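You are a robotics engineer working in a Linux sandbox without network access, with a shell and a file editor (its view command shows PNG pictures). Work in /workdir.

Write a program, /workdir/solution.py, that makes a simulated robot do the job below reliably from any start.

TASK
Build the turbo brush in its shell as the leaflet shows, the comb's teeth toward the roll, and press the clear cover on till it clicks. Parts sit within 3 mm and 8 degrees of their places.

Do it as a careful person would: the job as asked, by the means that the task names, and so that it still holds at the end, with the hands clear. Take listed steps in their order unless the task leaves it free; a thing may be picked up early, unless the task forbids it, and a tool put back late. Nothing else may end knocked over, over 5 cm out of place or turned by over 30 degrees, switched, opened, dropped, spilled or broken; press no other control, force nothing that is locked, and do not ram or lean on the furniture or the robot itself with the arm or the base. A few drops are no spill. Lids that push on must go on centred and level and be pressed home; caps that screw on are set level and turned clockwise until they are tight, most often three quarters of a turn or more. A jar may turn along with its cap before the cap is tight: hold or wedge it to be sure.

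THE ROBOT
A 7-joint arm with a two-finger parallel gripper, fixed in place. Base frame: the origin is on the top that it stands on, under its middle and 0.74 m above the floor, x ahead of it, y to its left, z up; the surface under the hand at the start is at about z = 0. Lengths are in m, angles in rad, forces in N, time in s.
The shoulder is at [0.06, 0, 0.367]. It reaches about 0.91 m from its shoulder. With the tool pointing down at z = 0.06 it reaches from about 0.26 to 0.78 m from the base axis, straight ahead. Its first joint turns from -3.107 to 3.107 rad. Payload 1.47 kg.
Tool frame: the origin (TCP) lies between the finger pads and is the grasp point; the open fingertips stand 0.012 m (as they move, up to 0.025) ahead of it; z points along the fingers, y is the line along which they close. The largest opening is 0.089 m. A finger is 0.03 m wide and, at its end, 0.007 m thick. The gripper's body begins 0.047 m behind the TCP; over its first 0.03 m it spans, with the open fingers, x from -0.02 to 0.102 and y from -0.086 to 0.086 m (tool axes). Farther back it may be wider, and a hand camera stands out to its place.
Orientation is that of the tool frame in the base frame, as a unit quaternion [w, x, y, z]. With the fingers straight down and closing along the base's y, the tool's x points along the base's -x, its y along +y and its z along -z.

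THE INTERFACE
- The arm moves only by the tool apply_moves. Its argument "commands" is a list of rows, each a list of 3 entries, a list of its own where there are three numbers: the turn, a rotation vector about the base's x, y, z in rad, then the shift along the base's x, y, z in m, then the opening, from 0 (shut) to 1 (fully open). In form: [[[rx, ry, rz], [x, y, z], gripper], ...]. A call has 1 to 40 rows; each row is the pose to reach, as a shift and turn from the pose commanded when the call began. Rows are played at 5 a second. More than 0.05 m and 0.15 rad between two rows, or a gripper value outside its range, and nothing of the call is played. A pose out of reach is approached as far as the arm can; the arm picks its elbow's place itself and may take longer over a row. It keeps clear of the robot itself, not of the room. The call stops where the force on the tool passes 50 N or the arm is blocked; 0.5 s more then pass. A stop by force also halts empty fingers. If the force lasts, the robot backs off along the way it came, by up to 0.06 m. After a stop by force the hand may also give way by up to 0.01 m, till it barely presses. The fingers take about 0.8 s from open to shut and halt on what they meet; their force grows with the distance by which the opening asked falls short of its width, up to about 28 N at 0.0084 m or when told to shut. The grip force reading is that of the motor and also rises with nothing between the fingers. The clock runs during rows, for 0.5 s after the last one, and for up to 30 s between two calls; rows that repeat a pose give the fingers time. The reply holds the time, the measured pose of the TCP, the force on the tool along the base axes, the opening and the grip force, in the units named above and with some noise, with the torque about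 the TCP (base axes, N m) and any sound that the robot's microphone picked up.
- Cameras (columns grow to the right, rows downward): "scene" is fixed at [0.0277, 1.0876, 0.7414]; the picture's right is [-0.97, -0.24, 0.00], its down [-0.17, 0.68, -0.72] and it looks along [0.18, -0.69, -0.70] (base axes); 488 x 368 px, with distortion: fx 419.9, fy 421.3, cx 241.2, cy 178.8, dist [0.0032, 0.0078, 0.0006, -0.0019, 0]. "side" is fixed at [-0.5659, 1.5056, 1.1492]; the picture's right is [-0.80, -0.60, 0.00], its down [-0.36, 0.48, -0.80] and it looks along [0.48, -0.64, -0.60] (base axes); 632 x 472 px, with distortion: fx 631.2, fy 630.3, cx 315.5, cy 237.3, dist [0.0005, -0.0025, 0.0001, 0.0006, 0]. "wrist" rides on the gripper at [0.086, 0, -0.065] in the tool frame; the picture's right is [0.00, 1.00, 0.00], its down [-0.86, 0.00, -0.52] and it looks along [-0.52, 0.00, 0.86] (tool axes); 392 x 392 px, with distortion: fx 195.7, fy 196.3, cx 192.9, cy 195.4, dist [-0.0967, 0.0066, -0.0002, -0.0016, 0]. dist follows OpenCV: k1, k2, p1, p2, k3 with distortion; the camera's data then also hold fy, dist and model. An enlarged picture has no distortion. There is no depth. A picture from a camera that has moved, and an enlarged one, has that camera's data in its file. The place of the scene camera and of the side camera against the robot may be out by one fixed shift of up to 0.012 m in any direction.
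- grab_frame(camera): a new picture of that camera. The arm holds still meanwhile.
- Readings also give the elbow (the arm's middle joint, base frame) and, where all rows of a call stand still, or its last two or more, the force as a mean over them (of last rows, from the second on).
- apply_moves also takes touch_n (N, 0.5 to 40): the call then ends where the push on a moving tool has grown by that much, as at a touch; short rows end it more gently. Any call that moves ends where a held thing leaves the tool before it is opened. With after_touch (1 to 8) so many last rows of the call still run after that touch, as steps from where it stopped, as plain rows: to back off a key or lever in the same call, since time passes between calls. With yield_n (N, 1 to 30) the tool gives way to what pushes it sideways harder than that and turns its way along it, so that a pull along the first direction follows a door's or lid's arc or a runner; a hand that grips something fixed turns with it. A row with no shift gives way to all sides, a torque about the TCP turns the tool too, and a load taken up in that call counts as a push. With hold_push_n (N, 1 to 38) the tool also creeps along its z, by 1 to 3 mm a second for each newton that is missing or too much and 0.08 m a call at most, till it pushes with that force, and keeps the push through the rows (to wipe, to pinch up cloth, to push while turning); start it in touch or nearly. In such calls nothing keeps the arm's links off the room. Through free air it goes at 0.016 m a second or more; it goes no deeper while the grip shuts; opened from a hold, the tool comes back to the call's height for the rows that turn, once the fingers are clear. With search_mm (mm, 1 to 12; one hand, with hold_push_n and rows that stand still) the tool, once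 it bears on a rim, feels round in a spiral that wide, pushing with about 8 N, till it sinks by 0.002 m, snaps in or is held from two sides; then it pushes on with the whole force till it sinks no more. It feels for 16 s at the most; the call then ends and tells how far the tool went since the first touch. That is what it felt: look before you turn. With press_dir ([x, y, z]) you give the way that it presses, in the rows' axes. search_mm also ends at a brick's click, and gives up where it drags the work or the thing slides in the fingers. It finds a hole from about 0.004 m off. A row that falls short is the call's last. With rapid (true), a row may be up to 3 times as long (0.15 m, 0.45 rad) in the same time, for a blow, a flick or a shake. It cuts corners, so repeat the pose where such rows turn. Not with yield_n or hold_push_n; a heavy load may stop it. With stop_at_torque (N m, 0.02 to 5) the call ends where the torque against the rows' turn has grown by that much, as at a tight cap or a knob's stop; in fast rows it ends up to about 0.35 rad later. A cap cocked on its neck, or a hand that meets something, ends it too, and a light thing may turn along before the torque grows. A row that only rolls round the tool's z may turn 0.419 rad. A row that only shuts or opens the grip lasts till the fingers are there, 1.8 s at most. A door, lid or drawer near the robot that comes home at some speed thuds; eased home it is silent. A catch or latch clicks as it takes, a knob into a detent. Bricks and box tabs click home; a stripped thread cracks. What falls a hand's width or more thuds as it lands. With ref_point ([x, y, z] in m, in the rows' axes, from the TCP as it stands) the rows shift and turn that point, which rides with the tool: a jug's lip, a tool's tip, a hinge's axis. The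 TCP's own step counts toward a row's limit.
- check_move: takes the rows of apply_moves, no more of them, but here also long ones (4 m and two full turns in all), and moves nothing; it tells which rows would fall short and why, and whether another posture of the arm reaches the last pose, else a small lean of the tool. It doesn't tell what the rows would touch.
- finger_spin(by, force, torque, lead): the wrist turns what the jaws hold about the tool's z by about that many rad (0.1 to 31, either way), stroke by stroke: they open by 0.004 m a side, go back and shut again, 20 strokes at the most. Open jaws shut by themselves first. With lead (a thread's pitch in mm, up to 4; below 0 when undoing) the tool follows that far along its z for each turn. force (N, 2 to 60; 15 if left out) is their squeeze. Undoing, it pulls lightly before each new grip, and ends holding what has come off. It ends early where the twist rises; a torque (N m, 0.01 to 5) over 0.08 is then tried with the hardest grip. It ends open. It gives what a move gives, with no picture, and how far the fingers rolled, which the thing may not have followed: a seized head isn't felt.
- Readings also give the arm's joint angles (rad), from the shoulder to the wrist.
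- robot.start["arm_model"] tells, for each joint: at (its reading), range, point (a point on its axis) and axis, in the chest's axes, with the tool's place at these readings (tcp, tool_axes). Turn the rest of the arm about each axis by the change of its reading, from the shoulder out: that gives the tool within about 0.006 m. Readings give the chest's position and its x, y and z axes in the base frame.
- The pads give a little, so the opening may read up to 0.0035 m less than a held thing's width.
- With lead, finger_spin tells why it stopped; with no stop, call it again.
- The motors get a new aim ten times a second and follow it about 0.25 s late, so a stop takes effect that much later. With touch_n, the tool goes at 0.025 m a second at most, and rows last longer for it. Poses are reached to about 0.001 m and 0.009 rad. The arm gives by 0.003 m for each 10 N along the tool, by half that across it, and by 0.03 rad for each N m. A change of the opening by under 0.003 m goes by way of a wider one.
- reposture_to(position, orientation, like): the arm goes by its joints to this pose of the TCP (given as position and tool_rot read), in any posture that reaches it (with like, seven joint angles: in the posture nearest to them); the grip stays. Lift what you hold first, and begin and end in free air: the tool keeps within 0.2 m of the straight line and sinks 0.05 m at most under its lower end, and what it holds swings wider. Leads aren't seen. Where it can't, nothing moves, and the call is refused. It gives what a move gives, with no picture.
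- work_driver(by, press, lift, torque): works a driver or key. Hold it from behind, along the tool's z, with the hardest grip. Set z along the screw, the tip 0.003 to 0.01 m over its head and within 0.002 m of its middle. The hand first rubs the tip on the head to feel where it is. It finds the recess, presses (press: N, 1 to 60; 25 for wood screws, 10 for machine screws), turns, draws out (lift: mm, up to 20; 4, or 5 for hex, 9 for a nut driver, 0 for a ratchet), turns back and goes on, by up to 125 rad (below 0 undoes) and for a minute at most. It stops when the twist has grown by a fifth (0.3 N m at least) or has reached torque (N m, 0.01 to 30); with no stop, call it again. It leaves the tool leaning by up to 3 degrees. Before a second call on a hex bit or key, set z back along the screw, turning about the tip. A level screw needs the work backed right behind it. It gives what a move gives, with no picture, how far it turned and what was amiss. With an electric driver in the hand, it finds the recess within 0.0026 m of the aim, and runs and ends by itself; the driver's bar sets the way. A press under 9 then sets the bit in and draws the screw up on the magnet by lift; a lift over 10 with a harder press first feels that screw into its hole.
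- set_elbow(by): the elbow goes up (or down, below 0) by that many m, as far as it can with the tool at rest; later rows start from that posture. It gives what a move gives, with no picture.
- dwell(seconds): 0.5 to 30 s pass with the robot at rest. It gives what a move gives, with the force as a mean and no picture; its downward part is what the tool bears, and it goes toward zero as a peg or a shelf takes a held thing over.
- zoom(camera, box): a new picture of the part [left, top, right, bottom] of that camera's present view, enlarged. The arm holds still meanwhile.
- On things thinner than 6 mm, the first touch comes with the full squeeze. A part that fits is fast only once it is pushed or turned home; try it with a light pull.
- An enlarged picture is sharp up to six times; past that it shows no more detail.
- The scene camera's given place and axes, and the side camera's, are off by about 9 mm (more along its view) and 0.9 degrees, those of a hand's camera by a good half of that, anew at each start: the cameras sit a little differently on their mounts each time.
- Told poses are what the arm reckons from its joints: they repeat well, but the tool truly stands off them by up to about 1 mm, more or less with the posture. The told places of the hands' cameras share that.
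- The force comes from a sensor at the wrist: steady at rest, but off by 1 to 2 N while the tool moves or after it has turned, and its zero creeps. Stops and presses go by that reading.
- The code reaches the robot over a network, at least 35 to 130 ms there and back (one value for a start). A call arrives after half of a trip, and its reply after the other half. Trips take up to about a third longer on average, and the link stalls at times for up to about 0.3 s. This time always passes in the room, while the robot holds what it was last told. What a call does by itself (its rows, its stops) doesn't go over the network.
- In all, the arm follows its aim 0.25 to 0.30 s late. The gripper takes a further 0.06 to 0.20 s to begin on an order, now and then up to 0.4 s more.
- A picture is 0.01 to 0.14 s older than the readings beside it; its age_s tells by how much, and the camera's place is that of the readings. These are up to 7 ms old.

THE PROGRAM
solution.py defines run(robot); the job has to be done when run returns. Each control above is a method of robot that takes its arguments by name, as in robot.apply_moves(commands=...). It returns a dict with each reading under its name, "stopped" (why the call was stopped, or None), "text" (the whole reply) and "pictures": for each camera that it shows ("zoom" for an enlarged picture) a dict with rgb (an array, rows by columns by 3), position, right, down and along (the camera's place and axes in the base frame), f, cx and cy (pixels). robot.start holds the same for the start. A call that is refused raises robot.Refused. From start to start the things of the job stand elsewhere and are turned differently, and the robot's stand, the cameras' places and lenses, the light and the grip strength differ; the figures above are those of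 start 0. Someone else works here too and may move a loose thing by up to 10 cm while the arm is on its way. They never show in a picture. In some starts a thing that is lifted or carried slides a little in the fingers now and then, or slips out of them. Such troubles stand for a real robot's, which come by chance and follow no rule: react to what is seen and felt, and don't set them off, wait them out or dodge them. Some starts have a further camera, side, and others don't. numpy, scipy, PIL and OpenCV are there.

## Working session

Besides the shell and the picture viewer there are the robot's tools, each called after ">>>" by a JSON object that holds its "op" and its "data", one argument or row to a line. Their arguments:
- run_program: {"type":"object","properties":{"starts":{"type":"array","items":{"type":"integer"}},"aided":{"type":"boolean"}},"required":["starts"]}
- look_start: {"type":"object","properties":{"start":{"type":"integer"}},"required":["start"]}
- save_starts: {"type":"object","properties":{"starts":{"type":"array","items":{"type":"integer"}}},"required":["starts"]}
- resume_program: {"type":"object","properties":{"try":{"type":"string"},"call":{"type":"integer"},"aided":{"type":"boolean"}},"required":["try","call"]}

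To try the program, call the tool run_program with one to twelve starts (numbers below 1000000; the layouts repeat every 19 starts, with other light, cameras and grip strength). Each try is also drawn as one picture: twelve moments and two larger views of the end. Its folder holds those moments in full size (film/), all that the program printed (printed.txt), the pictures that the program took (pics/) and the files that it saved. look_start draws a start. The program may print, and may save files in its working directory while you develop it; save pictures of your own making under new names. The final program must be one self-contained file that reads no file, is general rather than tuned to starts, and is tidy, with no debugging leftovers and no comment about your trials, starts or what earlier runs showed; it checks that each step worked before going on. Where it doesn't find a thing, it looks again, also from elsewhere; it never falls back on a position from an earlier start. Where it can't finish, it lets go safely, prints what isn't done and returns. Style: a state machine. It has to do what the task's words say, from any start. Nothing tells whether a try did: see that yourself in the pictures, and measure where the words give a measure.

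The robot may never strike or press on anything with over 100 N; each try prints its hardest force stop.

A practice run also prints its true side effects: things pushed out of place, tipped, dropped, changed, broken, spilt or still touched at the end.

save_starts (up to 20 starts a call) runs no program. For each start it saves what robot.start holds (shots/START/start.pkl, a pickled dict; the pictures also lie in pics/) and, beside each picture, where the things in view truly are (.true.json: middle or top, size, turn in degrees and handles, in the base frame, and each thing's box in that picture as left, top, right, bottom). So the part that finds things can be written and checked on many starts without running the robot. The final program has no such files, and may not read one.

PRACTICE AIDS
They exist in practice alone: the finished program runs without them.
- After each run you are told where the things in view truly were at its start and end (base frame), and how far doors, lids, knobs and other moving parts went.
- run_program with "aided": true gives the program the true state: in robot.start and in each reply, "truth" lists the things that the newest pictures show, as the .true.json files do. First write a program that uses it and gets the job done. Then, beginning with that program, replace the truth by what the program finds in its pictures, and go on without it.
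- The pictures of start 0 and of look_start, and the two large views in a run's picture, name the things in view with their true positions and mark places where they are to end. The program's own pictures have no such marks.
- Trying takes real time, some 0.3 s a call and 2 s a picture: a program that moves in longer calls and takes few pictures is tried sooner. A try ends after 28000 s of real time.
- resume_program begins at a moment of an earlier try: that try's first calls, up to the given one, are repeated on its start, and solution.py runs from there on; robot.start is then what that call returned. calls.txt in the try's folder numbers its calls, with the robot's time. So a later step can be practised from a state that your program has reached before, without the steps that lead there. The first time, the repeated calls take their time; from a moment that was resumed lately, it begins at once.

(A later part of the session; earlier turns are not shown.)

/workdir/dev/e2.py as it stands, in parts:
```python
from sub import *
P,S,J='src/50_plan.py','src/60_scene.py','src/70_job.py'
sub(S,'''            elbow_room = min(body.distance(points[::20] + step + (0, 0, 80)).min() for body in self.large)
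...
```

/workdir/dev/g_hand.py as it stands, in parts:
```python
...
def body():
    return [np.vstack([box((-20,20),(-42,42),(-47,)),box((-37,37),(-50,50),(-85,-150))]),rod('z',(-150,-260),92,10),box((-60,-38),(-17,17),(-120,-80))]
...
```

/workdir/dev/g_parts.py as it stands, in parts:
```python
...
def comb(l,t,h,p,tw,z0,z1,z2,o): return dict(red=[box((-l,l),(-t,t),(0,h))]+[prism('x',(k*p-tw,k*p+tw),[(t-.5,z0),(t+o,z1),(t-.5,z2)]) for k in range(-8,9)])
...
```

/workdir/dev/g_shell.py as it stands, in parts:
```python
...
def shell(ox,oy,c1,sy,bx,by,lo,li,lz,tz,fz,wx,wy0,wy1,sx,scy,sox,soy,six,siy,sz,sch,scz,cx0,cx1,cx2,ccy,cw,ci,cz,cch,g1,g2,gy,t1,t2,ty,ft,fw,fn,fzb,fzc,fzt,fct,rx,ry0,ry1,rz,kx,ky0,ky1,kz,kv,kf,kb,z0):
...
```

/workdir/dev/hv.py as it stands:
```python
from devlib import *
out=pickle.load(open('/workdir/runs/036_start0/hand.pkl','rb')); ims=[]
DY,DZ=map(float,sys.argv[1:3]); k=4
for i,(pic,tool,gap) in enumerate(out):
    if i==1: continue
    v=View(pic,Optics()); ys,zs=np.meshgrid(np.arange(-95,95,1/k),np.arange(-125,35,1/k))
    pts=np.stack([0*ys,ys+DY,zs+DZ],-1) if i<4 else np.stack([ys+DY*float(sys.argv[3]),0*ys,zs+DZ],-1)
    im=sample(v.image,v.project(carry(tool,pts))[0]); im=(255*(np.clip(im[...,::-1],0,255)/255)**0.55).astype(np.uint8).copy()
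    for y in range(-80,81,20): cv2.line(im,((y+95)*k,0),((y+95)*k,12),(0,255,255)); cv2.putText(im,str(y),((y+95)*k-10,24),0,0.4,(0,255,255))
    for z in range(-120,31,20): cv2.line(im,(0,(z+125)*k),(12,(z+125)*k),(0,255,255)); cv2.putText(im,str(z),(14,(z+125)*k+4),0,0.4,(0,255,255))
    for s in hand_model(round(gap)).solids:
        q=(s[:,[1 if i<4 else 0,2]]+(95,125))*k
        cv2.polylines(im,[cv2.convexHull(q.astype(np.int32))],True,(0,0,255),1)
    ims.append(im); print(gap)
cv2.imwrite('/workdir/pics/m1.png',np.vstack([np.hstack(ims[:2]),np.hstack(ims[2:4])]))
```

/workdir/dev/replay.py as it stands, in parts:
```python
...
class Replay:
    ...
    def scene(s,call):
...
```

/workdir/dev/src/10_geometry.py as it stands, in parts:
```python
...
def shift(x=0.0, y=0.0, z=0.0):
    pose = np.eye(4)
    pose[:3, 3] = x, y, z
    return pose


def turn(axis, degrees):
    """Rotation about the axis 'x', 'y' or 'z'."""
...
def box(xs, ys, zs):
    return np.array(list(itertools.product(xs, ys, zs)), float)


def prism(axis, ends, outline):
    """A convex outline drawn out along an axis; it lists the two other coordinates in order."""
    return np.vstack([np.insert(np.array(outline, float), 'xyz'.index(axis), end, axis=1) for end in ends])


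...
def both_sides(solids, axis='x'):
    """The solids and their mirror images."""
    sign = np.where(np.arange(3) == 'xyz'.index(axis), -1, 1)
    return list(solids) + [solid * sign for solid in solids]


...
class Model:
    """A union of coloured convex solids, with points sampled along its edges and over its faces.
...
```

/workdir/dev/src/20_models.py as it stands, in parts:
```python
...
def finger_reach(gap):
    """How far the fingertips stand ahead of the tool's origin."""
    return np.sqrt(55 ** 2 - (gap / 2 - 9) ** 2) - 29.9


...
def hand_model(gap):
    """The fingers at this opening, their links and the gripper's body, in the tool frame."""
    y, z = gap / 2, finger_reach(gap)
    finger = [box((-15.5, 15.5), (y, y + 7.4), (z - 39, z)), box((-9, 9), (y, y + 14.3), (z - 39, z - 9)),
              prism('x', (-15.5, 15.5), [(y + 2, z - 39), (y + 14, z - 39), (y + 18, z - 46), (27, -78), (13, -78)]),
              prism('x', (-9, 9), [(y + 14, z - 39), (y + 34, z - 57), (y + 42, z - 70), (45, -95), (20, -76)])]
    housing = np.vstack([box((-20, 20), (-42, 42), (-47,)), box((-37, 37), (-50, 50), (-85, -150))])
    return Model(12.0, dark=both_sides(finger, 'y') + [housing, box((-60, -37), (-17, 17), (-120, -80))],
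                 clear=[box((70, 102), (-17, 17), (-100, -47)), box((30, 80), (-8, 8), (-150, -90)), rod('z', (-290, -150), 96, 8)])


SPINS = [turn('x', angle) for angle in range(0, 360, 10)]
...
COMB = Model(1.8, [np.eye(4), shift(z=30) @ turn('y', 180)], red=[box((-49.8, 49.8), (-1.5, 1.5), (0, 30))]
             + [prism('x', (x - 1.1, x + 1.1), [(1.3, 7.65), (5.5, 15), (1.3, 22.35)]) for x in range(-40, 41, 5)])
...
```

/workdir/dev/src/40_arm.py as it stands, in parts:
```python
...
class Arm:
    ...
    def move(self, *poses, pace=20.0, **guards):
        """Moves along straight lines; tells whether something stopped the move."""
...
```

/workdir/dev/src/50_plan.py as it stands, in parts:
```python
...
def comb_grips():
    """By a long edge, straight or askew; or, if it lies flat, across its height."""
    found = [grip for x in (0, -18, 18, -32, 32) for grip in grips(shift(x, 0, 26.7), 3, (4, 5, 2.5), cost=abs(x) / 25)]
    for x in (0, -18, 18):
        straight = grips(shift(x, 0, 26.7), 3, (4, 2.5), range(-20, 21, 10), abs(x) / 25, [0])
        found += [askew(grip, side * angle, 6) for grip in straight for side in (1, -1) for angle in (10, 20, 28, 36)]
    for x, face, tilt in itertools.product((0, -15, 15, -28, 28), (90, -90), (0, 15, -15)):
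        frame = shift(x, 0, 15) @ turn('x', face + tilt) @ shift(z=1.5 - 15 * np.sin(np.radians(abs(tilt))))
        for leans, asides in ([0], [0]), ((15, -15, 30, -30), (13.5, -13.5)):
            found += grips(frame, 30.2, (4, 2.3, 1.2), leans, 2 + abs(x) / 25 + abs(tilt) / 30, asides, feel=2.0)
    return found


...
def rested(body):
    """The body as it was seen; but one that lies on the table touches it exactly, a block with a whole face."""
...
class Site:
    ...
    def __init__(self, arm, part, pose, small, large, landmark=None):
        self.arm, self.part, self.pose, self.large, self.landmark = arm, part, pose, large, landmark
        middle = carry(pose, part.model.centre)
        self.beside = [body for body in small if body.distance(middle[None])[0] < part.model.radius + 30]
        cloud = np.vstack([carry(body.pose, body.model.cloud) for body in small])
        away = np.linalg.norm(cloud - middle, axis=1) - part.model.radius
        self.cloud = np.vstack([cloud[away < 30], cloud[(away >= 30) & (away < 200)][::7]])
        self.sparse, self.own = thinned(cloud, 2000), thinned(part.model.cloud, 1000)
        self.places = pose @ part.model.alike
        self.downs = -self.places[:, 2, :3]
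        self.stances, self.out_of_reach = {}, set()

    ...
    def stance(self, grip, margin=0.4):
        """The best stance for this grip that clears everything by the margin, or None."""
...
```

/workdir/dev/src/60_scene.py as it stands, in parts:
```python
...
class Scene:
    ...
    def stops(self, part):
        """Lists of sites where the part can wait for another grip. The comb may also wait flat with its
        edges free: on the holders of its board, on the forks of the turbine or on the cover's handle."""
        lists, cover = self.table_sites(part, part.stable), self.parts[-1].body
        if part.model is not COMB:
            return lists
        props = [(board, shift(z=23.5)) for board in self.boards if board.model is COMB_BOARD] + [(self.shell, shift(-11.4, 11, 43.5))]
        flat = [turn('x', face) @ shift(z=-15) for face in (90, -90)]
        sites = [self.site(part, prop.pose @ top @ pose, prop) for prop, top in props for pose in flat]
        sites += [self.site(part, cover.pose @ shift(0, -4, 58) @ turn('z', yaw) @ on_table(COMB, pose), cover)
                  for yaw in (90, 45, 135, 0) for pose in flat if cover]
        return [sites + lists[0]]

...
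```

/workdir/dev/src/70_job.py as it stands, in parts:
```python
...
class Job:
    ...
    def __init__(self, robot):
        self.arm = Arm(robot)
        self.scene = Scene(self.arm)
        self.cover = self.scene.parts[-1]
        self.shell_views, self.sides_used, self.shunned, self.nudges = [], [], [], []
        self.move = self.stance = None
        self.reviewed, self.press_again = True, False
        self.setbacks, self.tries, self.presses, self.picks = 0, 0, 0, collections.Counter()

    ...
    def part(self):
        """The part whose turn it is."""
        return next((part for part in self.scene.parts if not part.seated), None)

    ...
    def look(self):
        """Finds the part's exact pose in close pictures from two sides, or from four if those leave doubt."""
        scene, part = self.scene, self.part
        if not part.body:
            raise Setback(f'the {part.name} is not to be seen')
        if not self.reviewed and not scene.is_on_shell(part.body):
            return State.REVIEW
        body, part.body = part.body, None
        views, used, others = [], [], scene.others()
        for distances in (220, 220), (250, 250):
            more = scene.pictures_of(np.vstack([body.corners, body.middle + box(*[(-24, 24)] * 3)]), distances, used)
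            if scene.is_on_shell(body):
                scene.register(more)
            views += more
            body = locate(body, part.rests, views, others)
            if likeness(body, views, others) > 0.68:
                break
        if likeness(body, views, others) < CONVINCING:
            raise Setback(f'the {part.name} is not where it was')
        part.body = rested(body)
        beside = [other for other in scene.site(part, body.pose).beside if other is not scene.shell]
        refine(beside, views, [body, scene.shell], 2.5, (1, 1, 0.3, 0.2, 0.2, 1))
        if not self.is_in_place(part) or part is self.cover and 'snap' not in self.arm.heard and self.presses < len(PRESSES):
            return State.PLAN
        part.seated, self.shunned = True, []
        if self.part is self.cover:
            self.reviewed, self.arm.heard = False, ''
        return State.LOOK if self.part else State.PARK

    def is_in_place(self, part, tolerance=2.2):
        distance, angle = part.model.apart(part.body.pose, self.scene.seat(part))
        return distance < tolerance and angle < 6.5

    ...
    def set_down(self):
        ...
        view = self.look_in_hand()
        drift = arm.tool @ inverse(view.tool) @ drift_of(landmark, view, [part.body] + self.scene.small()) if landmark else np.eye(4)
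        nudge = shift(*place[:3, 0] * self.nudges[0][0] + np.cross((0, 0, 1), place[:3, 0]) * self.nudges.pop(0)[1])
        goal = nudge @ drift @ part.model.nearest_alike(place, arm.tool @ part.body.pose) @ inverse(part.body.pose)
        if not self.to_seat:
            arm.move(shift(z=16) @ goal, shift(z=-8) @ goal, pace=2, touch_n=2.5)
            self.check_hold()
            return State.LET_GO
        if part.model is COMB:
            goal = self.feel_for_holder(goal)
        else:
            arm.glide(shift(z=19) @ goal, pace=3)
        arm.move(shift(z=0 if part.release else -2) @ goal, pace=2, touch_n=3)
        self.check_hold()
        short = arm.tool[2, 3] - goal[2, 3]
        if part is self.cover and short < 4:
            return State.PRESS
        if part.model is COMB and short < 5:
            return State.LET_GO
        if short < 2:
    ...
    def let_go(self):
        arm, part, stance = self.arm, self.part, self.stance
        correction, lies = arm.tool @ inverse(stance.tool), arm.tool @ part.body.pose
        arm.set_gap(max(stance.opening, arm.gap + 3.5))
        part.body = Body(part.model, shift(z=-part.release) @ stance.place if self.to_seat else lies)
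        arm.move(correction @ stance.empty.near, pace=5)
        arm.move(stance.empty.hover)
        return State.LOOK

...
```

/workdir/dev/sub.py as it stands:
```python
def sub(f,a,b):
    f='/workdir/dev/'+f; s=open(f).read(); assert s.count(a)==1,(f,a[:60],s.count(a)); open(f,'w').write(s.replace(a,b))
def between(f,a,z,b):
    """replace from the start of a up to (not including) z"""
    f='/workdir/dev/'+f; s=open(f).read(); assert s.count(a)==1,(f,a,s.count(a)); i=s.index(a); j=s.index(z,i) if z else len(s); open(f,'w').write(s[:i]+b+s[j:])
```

View /workdir/pics/m1.png

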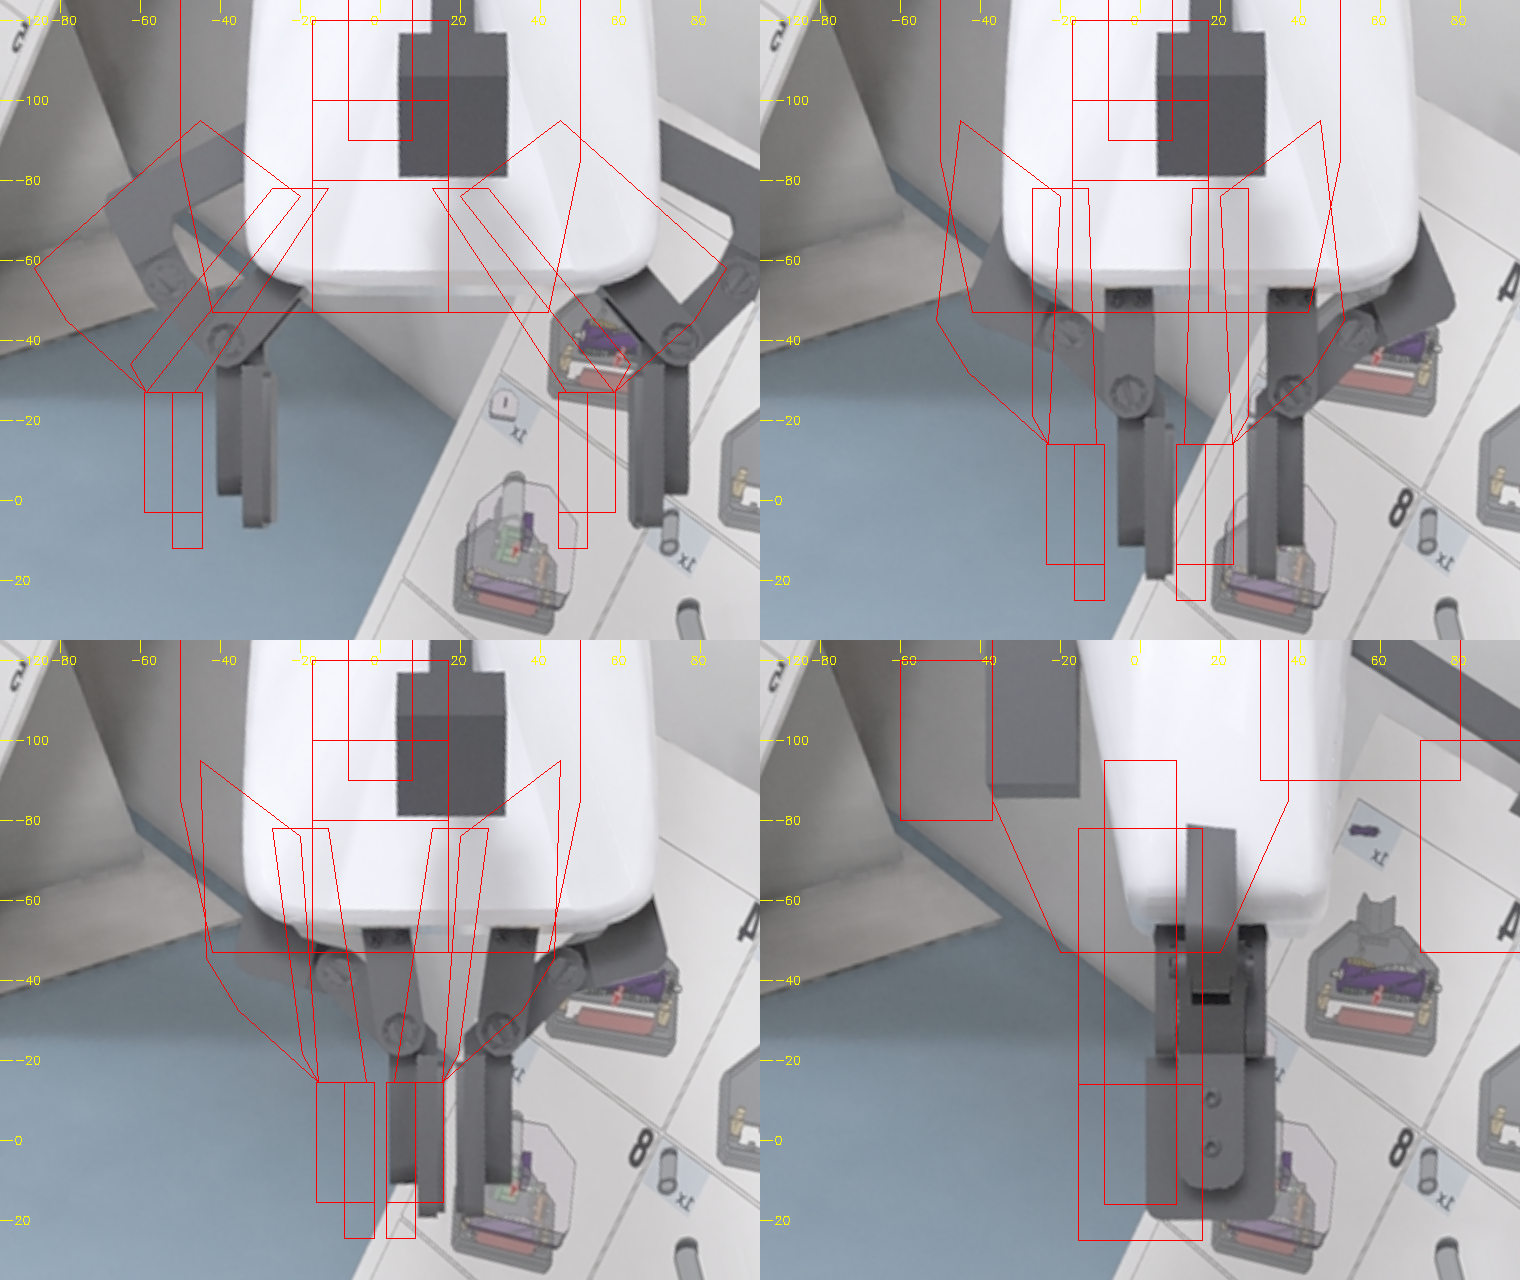

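```bash
cd /workdir/dev; cat > e3.py <<'EOF'
from sub import *
M,P,S,J='src/20_models.py','src/50_plan.py','src/60_scene.py','src/70_job.py'
between(M,"    y, z = gap / 2, finger_reach(gap)","                 clear=[box((70, 102)",'''    y, z = gap / 2, finger_reach(gap)
    swing = np.arcsin((y - 9) / 55) + np.radians(27)
    knuckle = 35 + 55 * np.sin(swing), 55 * np.cos(swing) - 91
    finger = [box((-15.5, 15.5), (y, y + 7.4), (z - 39, z)), box((-9, 9), (y, y + 14.3), (z - 39, z - 9)),
              prism('x', (-14.5, 14.5), [(y + 2, z - 39), (y + 14, z - 39), (y + 18, z - 46), (27, -78), (13, -78)]),
              prism('x', (-8, 8), [(y + 14, z - 39), (y + 32, z - 57), knuckle, (45, -95), (20, -76)])]
    housing = np.vstack([box((-22, 22), (-43, 43), (-47,)), box((-25, 25), (-51, 51), (-54,)), box((-38, 38), (-51, 51), (-150,))])
    return Model(12.0, dark=both_sides(finger, 'y') + [housing, box((-58, -30), (-15, 15), (-120, -80))],
''')
sub(P,"        self.places = pose @ part.model.alike\n","        self.places = pose[None] if part.model is COMB else pose @ part.model.alike\n")
sub(P,'''"""By a long edge, straight or askew;''','''"""By its top edge, straight or askew;''')
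sub(S,"flat = [turn('x', face) @ shift(z=-15) for face in (90, -90)]","flat = [turn('z', yaw) @ turn('x', face) @ shift(z=-15) for yaw in (0, 180) for face in (90, -90)]")
sub(J,'''        part.body = rested(body)
''','''        part.body = rested(body)
        if part.model is COMB:
            self.keep_top_edge(part.body)
''')
sub(J,'''    def is_in_place(self''','''    def keep_top_edge(self, comb):
        """The comb looks the same upside down. If it has fallen flat, its ends most likely point about as they did before."""
        before = self.scene.shell.pose if self.comb_pose is None else self.comb_pose
        self.comb_pose = comb.pose = max(comb.pose @ COMB.alike, key=lambda pose: pose[:3, 0] @ before[:3, 0] + 1.6 * pose[2, 2])

    def is_in_place(self''')
sub(J,"self.move = self.stance = None","self.move = self.stance = self.comb_pose = None")
sub(J,'''        arm.move(correction @ stance.empty.near, pace=5)
''','''        if part.model is COMB:
            self.comb_pose = part.body.pose
        arm.move(correction @ stance.empty.near, pace=5)
''')
EOF
python e3.py; ./mk.sh; python hv.py 18.2 -5.4 0.95; export OMP_NUM_THREADS=1 OPENBLAS_NUM_THREADS=1; cat cmp.py | head -30; (nohup python t_plan.py $(seq 0 9) > /tmp/p_new_a.txt 2>&1 &); (nohup python t_plan.py $(seq 10 18) > /tmp/p_new_b.txt 2>&1 &)
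```

```text
1840 ../solution.py
89.0
17.9
2.6
17.6
import re,sys
def load(t):
    d={}
    for x in 'ab':
        for l in open(f'/tmp/p_{t}_{x}.txt'):
            if l.startswith('=='): n=int(l.split()[1])
            else: d[n,l.split()[0]]=l.strip()
    return d
o,n=load('ref'),load('new'); cost=lambda l:sum(map(float,re.findall(r'[ \[][gc](\d+\.\d)',l)))
for k in n:
    if abs(cost(o[k])-cost(n[k]))>0.6 or 'NONE' in n[k] or o[k].count('STOP')!=n[k].count('STOP'): print(k[0],o[k][:150],'\n  ',n[k][:150])
print(len(n),max(int(x) for l in n.values() for x in re.findall(r'(\d+)s',l)),sum(int(x) for l in n.values() for x in re.findall(r'(\d+)s',l))/19)
```

View /workdir/pics/m1.png

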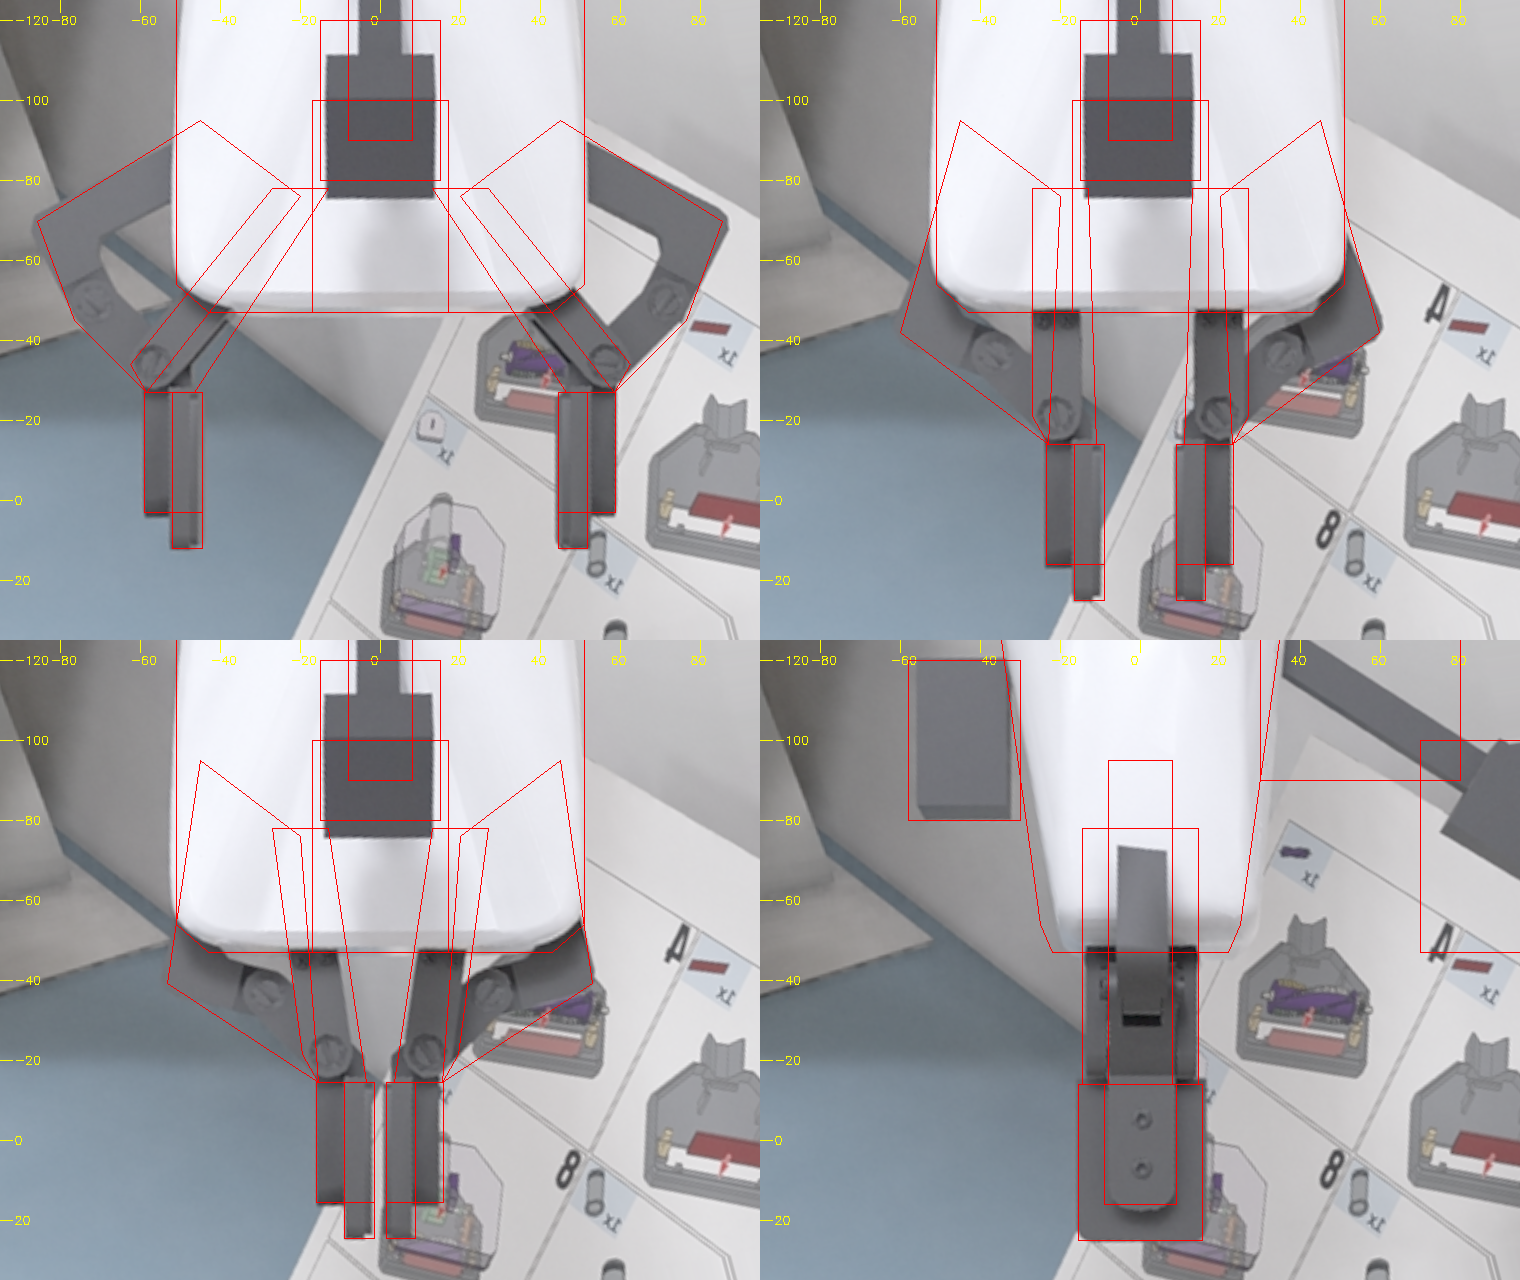

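```bash
cd /workdir/dev; ls -la /tmp/p_*; ps aux | grep python | head; wc -l src/*; python cmp.py | tail -30
```

```text
-rw-r--r-- 1 agent agent    0 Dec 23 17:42 /tmp/p_new_a.txt
-rw-r--r-- 1 agent agent  629 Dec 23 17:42 /tmp/p_new_b.txt
-rw-r--r-- 1 agent agent 6669 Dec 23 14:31 /tmp/p_old_a.txt
-rw-r--r-- 1 agent agent 6038 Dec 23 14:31 /tmp/p_old_b.txt
-rw-r--r-- 1 agent agent 6669 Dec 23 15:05 /tmp/p_ref_a.txt
-rw-r--r-- 1 agent agent 6038 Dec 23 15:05 /tmp/p_ref_b.txt
agent    10122  0.0  0.0   4320  2656 ?        S    17:42   0:00 grep python
   22 src/00_head.py
  226 src/10_geometry.py
   98 src/20_models.py
  374 src/30_vision.py
  205 src/40_arm.py
  278 src/50_plan.py
  244 src/60_scene.py
  393 src/70_job.py
 1840 total
8 12 0.8947368421052632
```

```bash
cd /workdir/dev; cat src/00_head.py src/10_geometry.py src/20_models.py
```

```text
"""Builds the turbo brush in its shell and presses the clear cover on.

Every thing of the job is a model made of convex solids. The hand camera finds each one by its
colours and edges; a planner picks a grip that clears the surroundings both where the part lies and
where it goes. A state machine takes the parts in the leaflet's order and checks each step by touch
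and by sight.

Lengths are in mm and poses are 4 x 4 matrices; only the class Arm speaks the robot's units.
"""
import collections
import contextlib
import enum
import functools
import itertools

import cv2
import numpy as np
from scipy.linalg import block_diag
from scipy.ndimage import gaussian_filter1d
from scipy.spatial import ConvexHull, KDTree
from scipy.spatial.distance import cdist
from scipy.spatial.transform import Rotation


# ---------------------------------------------------------------------------------------------
# Poses and solids
# ---------------------------------------------------------------------------------------------

def shift(x=0.0, y=0.0, z=0.0):
    pose = np.eye(4)
    pose[:3, 3] = x, y, z
    return pose


def turn(axis, degrees):
    """Rotation about the axis 'x', 'y' or 'z'."""
    i, j = {'x': (1, 2), 'y': (2, 0), 'z': (0, 1)}[axis]
    cos, sin = np.cos(np.radians(degrees)), np.sin(np.radians(degrees))
    pose = np.eye(4)
    pose[i, i], pose[i, j], pose[j, i], pose[j, j] = cos, -sin, sin, cos
    return pose


def twist(step):
    """Pose of a shift and a rotation vector, given as six numbers."""
    pose = shift(*step[:3])
    pose[:3, :3] = Rotation.from_rotvec(step[3:]).as_matrix()
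    return pose


def untwist(pose):
    return np.r_[pose[:3, 3], Rotation.from_matrix(pose[:3, :3]).as_rotvec()]


def inverse(pose):
    result = np.eye(4)
    result[:3, :3] = pose[:3, :3].T
    result[:3, 3] = -pose[:3, 3] @ pose[:3, :3]
    return result


def carry(pose, points):
    return np.asarray(points, float) @ pose[:3, :3].T + pose[:3, 3]


def unit(vectors):
    return vectors / np.maximum(np.linalg.norm(vectors, axis=-1, keepdims=True), 1e-9)


def thinned(items, most):
    return items[np.linspace(0, len(items) - 1, min(most, len(items))).astype(int)]


def heading(pose):
    """Direction of the pose's x axis, seen from above, in degrees."""
    return np.degrees(np.arctan2(pose[1, 0], pose[0, 0]))


def box(xs, ys, zs):
    return np.array(list(itertools.product(xs, ys, zs)), float)


def prism(axis, ends, outline):
    """A convex outline drawn out along an axis; it lists the two other coordinates in order."""
    return np.vstack([np.insert(np.array(outline, float), 'xyz'.index(axis), end, axis=1) for end in ends])


def rod(axis, ends, diameter, sides=20):
    angles = np.arange(sides) * 2 * np.pi / sides
    radius = diameter / 2 * (1 + (np.pi / sides) ** 2 / 6)
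    return prism(axis, ends, radius * np.c_[np.cos(angles), np.sin(angles)])


def both_sides(solids, axis='x'):
    """The solids and their mirror images."""
    sign = np.where(np.arange(3) == 'xyz'.index(axis), -1, 1)
    return list(solids) + [solid * sign for solid in solids]


def moved(pose, solids):
    return [carry(pose, solid) for solid in solids]


def inset(path, depth):
    """The open path, moved to its left by depth."""
    along = unit(np.diff(np.array(path, float), axis=0))
    left = np.c_[-along[:, 1], along[:, 0]]
    before, after = np.vstack([left[:1], left]), np.vstack([left, left[-1:]])
    return path + depth * (before + after) / (1 + (before * after).sum(1))[:, None]


def walls(path, profile):
    """Solids that follow the path with a cross-section of (depth to the left, height) corners."""
    rings = [np.insert(inset(path, depth), 2, height, axis=1) for depth, height in profile]
    return [np.vstack([ring[i:i + 2] for ring in rings]) for i in range(len(path) - 1)]


class Model:
    """A union of coloured convex solids, with points sampled along its edges and over its faces.

    The colour named first is its main one; alike are the turns that leave it as it is, and
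    contrast tells how well its edges show."""

    def __init__(self, step, alike=(np.eye(4),), contrast=1.0, **solids_by_colour):
        self.step, self.contrast, self.main_colour = step, contrast, next(iter(solids_by_colour))
        self.alike, self.spins = np.array(alike), len(alike) > 2
        self.solids = [solid for solids in solids_by_colour.values() for solid in solids]
        self.colours = np.array([colour for colour, solids in solids_by_colour.items() for _ in solids])
        self.corners = np.vstack(self.solids)
        self.centre = (self.corners.min(0) + self.corners.max(0)) / 2
        self.radius = np.linalg.norm(self.corners - self.centre, axis=1).max()
        self.balls = np.array([np.r_[solid.mean(0), np.linalg.norm(solid - solid.mean(0), axis=1).max()]
                               for solid in self.solids])
        self.planes, edges, faces = zip(*(self._sample(index) for index in range(len(self.solids))))
        self.first_plane = np.cumsum([0] + [len(planes) for planes in self.planes[:-1]])
        self.all_planes = np.vstack(self.planes)
        self.edges = self._true_edges(np.vstack(edges), np.repeat(self.colours, [len(e) for e in edges]))
        self.sharp = (self.edges[:, 2] * self.edges[:, 3]).sum(1) < 0.9
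        skin = np.vstack(faces)
        exposed = self.distance(skin[:, 0] + 0.2 * skin[:, 1]) > 0
        self.skin = skin[exposed]
        self.skin_colour = np.repeat(self.colours, [len(f) for f in faces])[exposed]
        self.patch = self.skin[self.skin_colour == self.main_colour, 0].mean(0)
        self.cloud = np.vstack([self.skin[:, 0], self.edges[self.sharp, 0]])

    def _sample(self, index):
        """Planes of a solid, its edge samples (point, direction, two normals, two ways across the
        faces) and its face samples (point, normal)."""
        solid = self.solids[index]
        hull = ConvexHull(solid)
        face = (np.abs(hull.equations[:, None] - hull.equations).max(2) < 1e-3).argmax(1)
        normals = hull.equations[:, :3]
        edges, faces = [], []
        for i, k in itertools.product(range(len(face)), range(3)):
            j = hull.neighbors[i, k]
            if face[i] < face[j]:
                start, end = solid[np.delete(hull.simplices[i], k)]
                along = unit(end - start)
                across = np.cross(along, normals[[i, j]])
                across *= np.sign((across * normals[[j, i]]).sum(1))[:, None]
                count = int(np.ceil(np.linalg.norm(end - start) / self.step))
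                edges += [[start + (end - start) * (n + 0.5) / count, along, normals[i], normals[j], *across]
                          for n in range(count)]
        triangles = solid[hull.simplices]
        sides = triangles[:, 1:] - triangles[:, :1]
        area = np.linalg.norm(np.cross(sides[:, 0], sides[:, 1]), axis=1) / 2
        count = int(area.sum() / self.step ** 2 / 2) + 4
        which = np.searchsorted(np.cumsum(area), (np.arange(count) + 0.5) / count * area.sum())
        mix = np.outer(np.arange(count), [0.7549, 0.5698]) % 1
        mix = np.where(mix.sum(1, keepdims=True) > 1, 1 - mix, mix)
        faces = np.stack([triangles[which, 0] + (mix[:, :, None] * sides[which]).sum(1), normals[which]], 1)
        return hull.equations[np.unique(face)], np.array(edges), faces

    def _true_edges(self, edges, colours):
        """Leaves out the edges that are buried, and the seams where like-coloured faces run on."""
        point = edges[:, 0]
        keep = np.zeros(len(edges), bool)
        for side in (0, 1):
            keep |= self.distance(point - 0.1 * edges[:, 4 + side] + 0.05 * edges[:, 2 + side]) > 0
        for side in (0, 1):
            beyond, out = point + 0.3 * edges[:, 4 + side], 0.1 * edges[:, 2 + side]
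            under = self._distances(beyond - out)
            keep &= ~((under.min(1) < 0) & (self.colours[under.argmin(1)] == colours)
                      & (self.distance(beyond + out) > 0) & ((edges[:, 2] * edges[:, 3]).sum(1) < 0.9))
        return edges[keep]

    def _distances(self, points):
        heights = points @ self.all_planes[:, :3].T + self.all_planes[:, 3]
        return np.maximum.reduceat(heights, self.first_plane, axis=1)

    def distance(self, points):
        """A lower bound of the distance of each point from the model; negative inside it."""
        return self._distances(points).min(1)

    def nearest_alike(self, pose, other):
        """The pose that looks like the first and is turned least against the second."""
        twins = pose @ self.alike
        return twins[(twins[:, :3, :3] * other[:3, :3]).sum((1, 2)).argmax()]

    def apart(self, pose, other):
        """How far two poses are apart, in mm and in degrees."""
        step = inverse(other) @ self.nearest_alike(pose, other)
        cosine = step[0, 0] if self.spins else (np.trace(step[:3, :3]) - 1) / 2
        return np.linalg.norm(carry(step, self.centre) - self.centre), np.degrees(np.arccos(np.clip(cosine, -1, 1)))

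    def hides(self, points, eye):
        """Which points the model hides from the eye."""
        rays = points - eye
        lengths = np.linalg.norm(rays, axis=1)
        rays = rays / lengths[:, None]
        to_balls = self.balls[:, :3] - eye
        near = (to_balls ** 2).sum(1) - (rays @ to_balls.T) ** 2 < self.balls[:, 3] ** 2
        hidden = np.zeros(len(points), bool)
        for index in np.flatnonzero(near.any(0) & (self.colours != 'clear')):
            chosen = np.flatnonzero(near[:, index] & ~hidden)
            planes = self.planes[index]
            rate = rays[chosen] @ planes[:, :3].T + 1e-12
            crossing = -(planes[:, :3] @ eye + planes[:, 3] + 0.03) / rate
            enter = np.where(rate < 0, crossing, 0).max(1)
            leave = np.where(rate > 0, crossing, np.inf).min(1)
            hidden[chosen] = enter < np.minimum(leave, lengths[chosen] - 0.2)
        return hidden

    def outline(self, eye):
        """Points and directions of the edges that face the eye."""
        facing = (self.edges[:, 2:4] * (eye - self.edges[:, :1])).sum(2) > 0
        return self.edges[np.where(self.sharp, facing.any(1), facing.sum(1) == 1), :2]


class Body:
    """A model in a pose: in the base frame, or in the tool frame while it is held."""

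    def __init__(self, model, pose, held=False):
        self.model, self.pose, self.held = model, pose, held

    def pose_in(self, view):
        return view.tool @ self.pose if self.held else self.pose

    @property
    def middle(self):
        return carry(self.pose, self.model.centre)

    @property
    def corners(self):
        return carry(self.pose, self.model.corners)

    def distance(self, points):
        return self.model.distance(carry(inverse(self.pose), points))


# ---------------------------------------------------------------------------------------------
# The things of the job and the robot's hand. The shell's y points to its neck, z = 0 is the table.
# ---------------------------------------------------------------------------------------------

def fork(thickness, width, notch, foot, seat, top, chamfer):
    """An upright with a notch for an axle along x."""
    ends = (-thickness / 2, thickness / 2)
    prong = [(notch / 2, foot), (width / 2, foot), (width / 2, top), (notch / 2 + chamfer, top), (notch / 2, top - 3)]
    return both_sides([prism('x', ends, prong)], 'y') + [box(ends, (-notch / 2, notch / 2), (foot, seat))]


def comb_holder(foot):
    cheek = prism('x', (45.4, 50.5), [(2, foot), (4.5, foot), (4.5, foot + 13), (3.3, foot + 13), (2, foot + 10.3)])
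    return both_sides([cheek], 'y') + [box((50.5, 53.5), (-4.5, 4.5), (foot, foot + 13))]


def neck_cradle(foot, top):
    """A trough along y."""
    ends = (-18.8, 18.8)
    cheek = prism('y', ends, [(7.3, foot), (21.9, foot), (21.9, top), (18.8, top), (7.3, top - 11.5)])
    return both_sides([cheek]) + [box((-7.3, 7.3), ends, (foot, top - 11.5))]


def make_shell():
    path = np.array([(0, -82), (78, -82), (86, -74), (86, 10), (36, 54), (21.9, 54)])
    inner = inset(path, 6.25)
    half = walls(path, [(0, 9), (0, 21), (4.5, 21), (4.5, 9)]) + walls(path, [(4.5, 9), (4.5, 26.9), (6.25, 26.9), (6.25, 9)])
    half += [prism('z', (9, 13), [*inner[:3], (79.75, -59), (0, -59)]), box((61.15, 79.75), (-59, -33), (9, 13)),
             prism('z', (9, 13), [(0, -33), (79.75, -33), *inner[3:5], (0, inner[4, 1])])]
    socket = (both_sides([prism('y', (-10.9, 10.9), [(4.3, 13), (6.2, 13), (6.2, 20), (4.3, 18)])])
              + both_sides([prism('x', (-6.2, 6.2), [(8.4, 13), (10.9, 13), (10.9, 20), (8.4, 17.5)])], 'y'))
    half += moved(shift(67.3, -46), socket) + moved(shift(0, -69), comb_holder(13))
    solids = both_sides(half) + moved(shift(0, 63.15), neck_cradle(9, 28.9)) + [box((-19.7, 19.7), (37.3, 39.1), (13, 16.8))]
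    for x, y in (-67, -16), (-45.5, -16), (-45.5, 11), (22.8, 11):
        solids += moved(shift(x, y), fork(4, 12.7, 6.8, 13, 32.7, 42, 1.75))
    return Model(3.0, dark=solids)


def make_cover():
    path = np.array([(0, -68), (78, -68), (86, -60), (86, 24), (36, 68), (23, 68)])
    roof = (30.6, 31.8, 44.8, 44)
    dome = [(side * x, y, z) for (x, y), top in zip(path[1:], roof) for side in (-1, 1) for z in (6, top)]
    handle = prism('x', (-6.8, 6.8), [(-25.3, 37.2), (17.7, 43.8), (13.7, 58), (-21.8, 58)])
    rim = both_sides(walls(path, [(0, 0), (0, 6), (2.2, 6), (2.2, 0)]))
    return Model(3.0, contrast=0.7, purple=[handle], clear=[np.array(dome)], rim=rim)


def finger_reach(gap):
    """How far the fingertips stand ahead of the tool's origin."""
    return np.sqrt(55 ** 2 - (gap / 2 - 9) ** 2) - 29.9


@functools.lru_cache(maxsize=None)
def hand_model(gap):
    """The fingers at this opening, their links and the gripper's body, in the tool frame."""
    y, z = gap / 2, finger_reach(gap)
    swing = np.arcsin((y - 9) / 55) + np.radians(27)
    knuckle = 35 + 55 * np.sin(swing), 55 * np.cos(swing) - 91
    finger = [box((-15.5, 15.5), (y, y + 7.4), (z - 39, z)), box((-9, 9), (y, y + 14.3), (z - 39, z - 9)),
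              prism('x', (-14.5, 14.5), [(y + 2, z - 39), (y + 14, z - 39), (y + 18, z - 46), (27, -78), (13, -78)]),
              prism('x', (-8, 8), [(y + 14, z - 39), (y + 32, z - 57), knuckle, (45, -95), (20, -76)])]
    housing = np.vstack([box((-22, 22), (-43, 43), (-47,)), box((-25, 25), (-51, 51), (-54,)), box((-38, 38), (-51, 51), (-150,))])
    return Model(12.0, dark=both_sides(finger, 'y') + [housing, box((-58, -30), (-15, 15), (-120, -80))],
                 clear=[box((70, 102), (-17, 17), (-100, -47)), box((30, 80), (-8, 8), (-150, -90)), rod('z', (-290, -150), 96, 8)])


SPINS = [turn('x', angle) for angle in range(0, 360, 10)]
SHELL = make_shell()
SHELL_BOARD = Model(4.0, wood=[box((-99.8, 99.8), (-97.8, 95.7), (0, 8.6))],
                    white=both_sides([box((86.7, 96.4), (-65.9, 7.8), (8.6, 17.5))])
                    + [box((-29.8, 29.8), (-92.5, -82.7), (8.6, 17.5)), box((-18, 18), (82.2, 91.8), (8.6, 17.5))])
SHELL_ON_BOARD = Model(4.0, dark=SHELL.solids, wood=SHELL_BOARD.solids[:1], white=SHELL_BOARD.solids[1:])
AXLE_BOARD = Model(4.0, wood=[box((-85, 85), (-130, 130), (0, 9))] + moved(shift(36, 81), neck_cradle(9, 28))
                   + [solid for x, y in ((-67.3, -95), (67.3, -95), (-31.2, -15), (37.2, -15), (-55.7, 75), (-34.2, 75))
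                      for solid in moved(shift(x, y), fork(4, 12.7, 6.8, 9, 31, 37, 1.75))])
COMB_BOARD = Model(4.0, dark=[box((-75, 75), (-78, 22), (0, 9))] + both_sides(comb_holder(9)))
ROOM = Model(200.0, clear=[box((-900, 1200), (445, 900), (0, 1200)), prism('x', (400, 1200), [(215, 0), (415, 275), (415, 0)]),
                           prism('y', (-130, 220), [(450, 0), (450, 25), (680, 100), (1200, 300), (1200, 0)])])
LEAFLET = Model(15.0, white=[prism('x', (-210, 210), [(-96, 0), (96, 265), (96, 0)])])
STAND = Model(8.0, dark=[box((-140, 139), (-130, 216), (68, 103)), rod('z', (0, 68), 220),
                         carry(shift(-85, 160), rod('z', (103, 600), 70, 8))],
              white=moved(shift(60), [rod('z', (103, 116), 130), rod('z', (116, 240), 104), rod('z', (240, 430), 190)]))

BLOCK = Model(1.2, [np.eye(4), turn('z', 180)], brass=fork(8, 16, 6.7, 0, 12, 25, 2.8))
COMB = Model(1.8, [np.eye(4), shift(z=30) @ turn('y', 180)], red=[box((-49.8, 49.8), (-1.5, 1.5), (0, 30))]
             + [prism('x', (x - 1.1, x + 1.1), [(1.3, 7.65), (5.5, 15), (1.3, 22.35)]) for x in range(-40, 41, 5)])
ROLL = Model(2.0, SPINS, purple=[rod('x', (-48.1, -45), 32.1, 28), rod('x', (-45, 56.9), 21, 24),
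                                 rod('x', (56.9, 60), 32.1, 28), rod('x', (60, 63.1), 10.8, 16)],
             white=[rod('x', (-60.1, -52), 27.2), rod('x', (-63.1, -48), 10.8, 16)], steel=[rod('x', (-73.8, 73.8), 5.8, 16)])
GEAR = Model(1.5, SPINS + [turn('z', 180) @ spin for spin in SPINS],
             orange=[rod('x', (-8.35, 8.35), 10.8, 16), rod('x', (-4, 4), 37.6, 32)], steel=[rod('x', (-14.6, 14.6), 5.8, 16)])
TURBINE = Model(2.0, SPINS, green=[rod('x', (-26.4, -22.3), 10.8, 16), rod('x', (0.3, 32.4), 42.9, 32), rod('x', (32.4, 36.4), 10.8, 16)],
                brass=[rod('x', (-43.6, -35.6), 19.3)], steel=[rod('x', (-35.6, 44.4), 5.8, 16)])
NECK = Model(2.0, SPINS, grey=[rod('x', (-33, -28.7), 41, 32), rod('x', (-28.7, 33), 35, 32)],
             mark=[rod('x', (-33.1, 33.1), 30, 32)] + [rod('x', (x, x + 1.3), 35.6, 32) for x in (19, 23, 27)])
COVER = make_cover()
```

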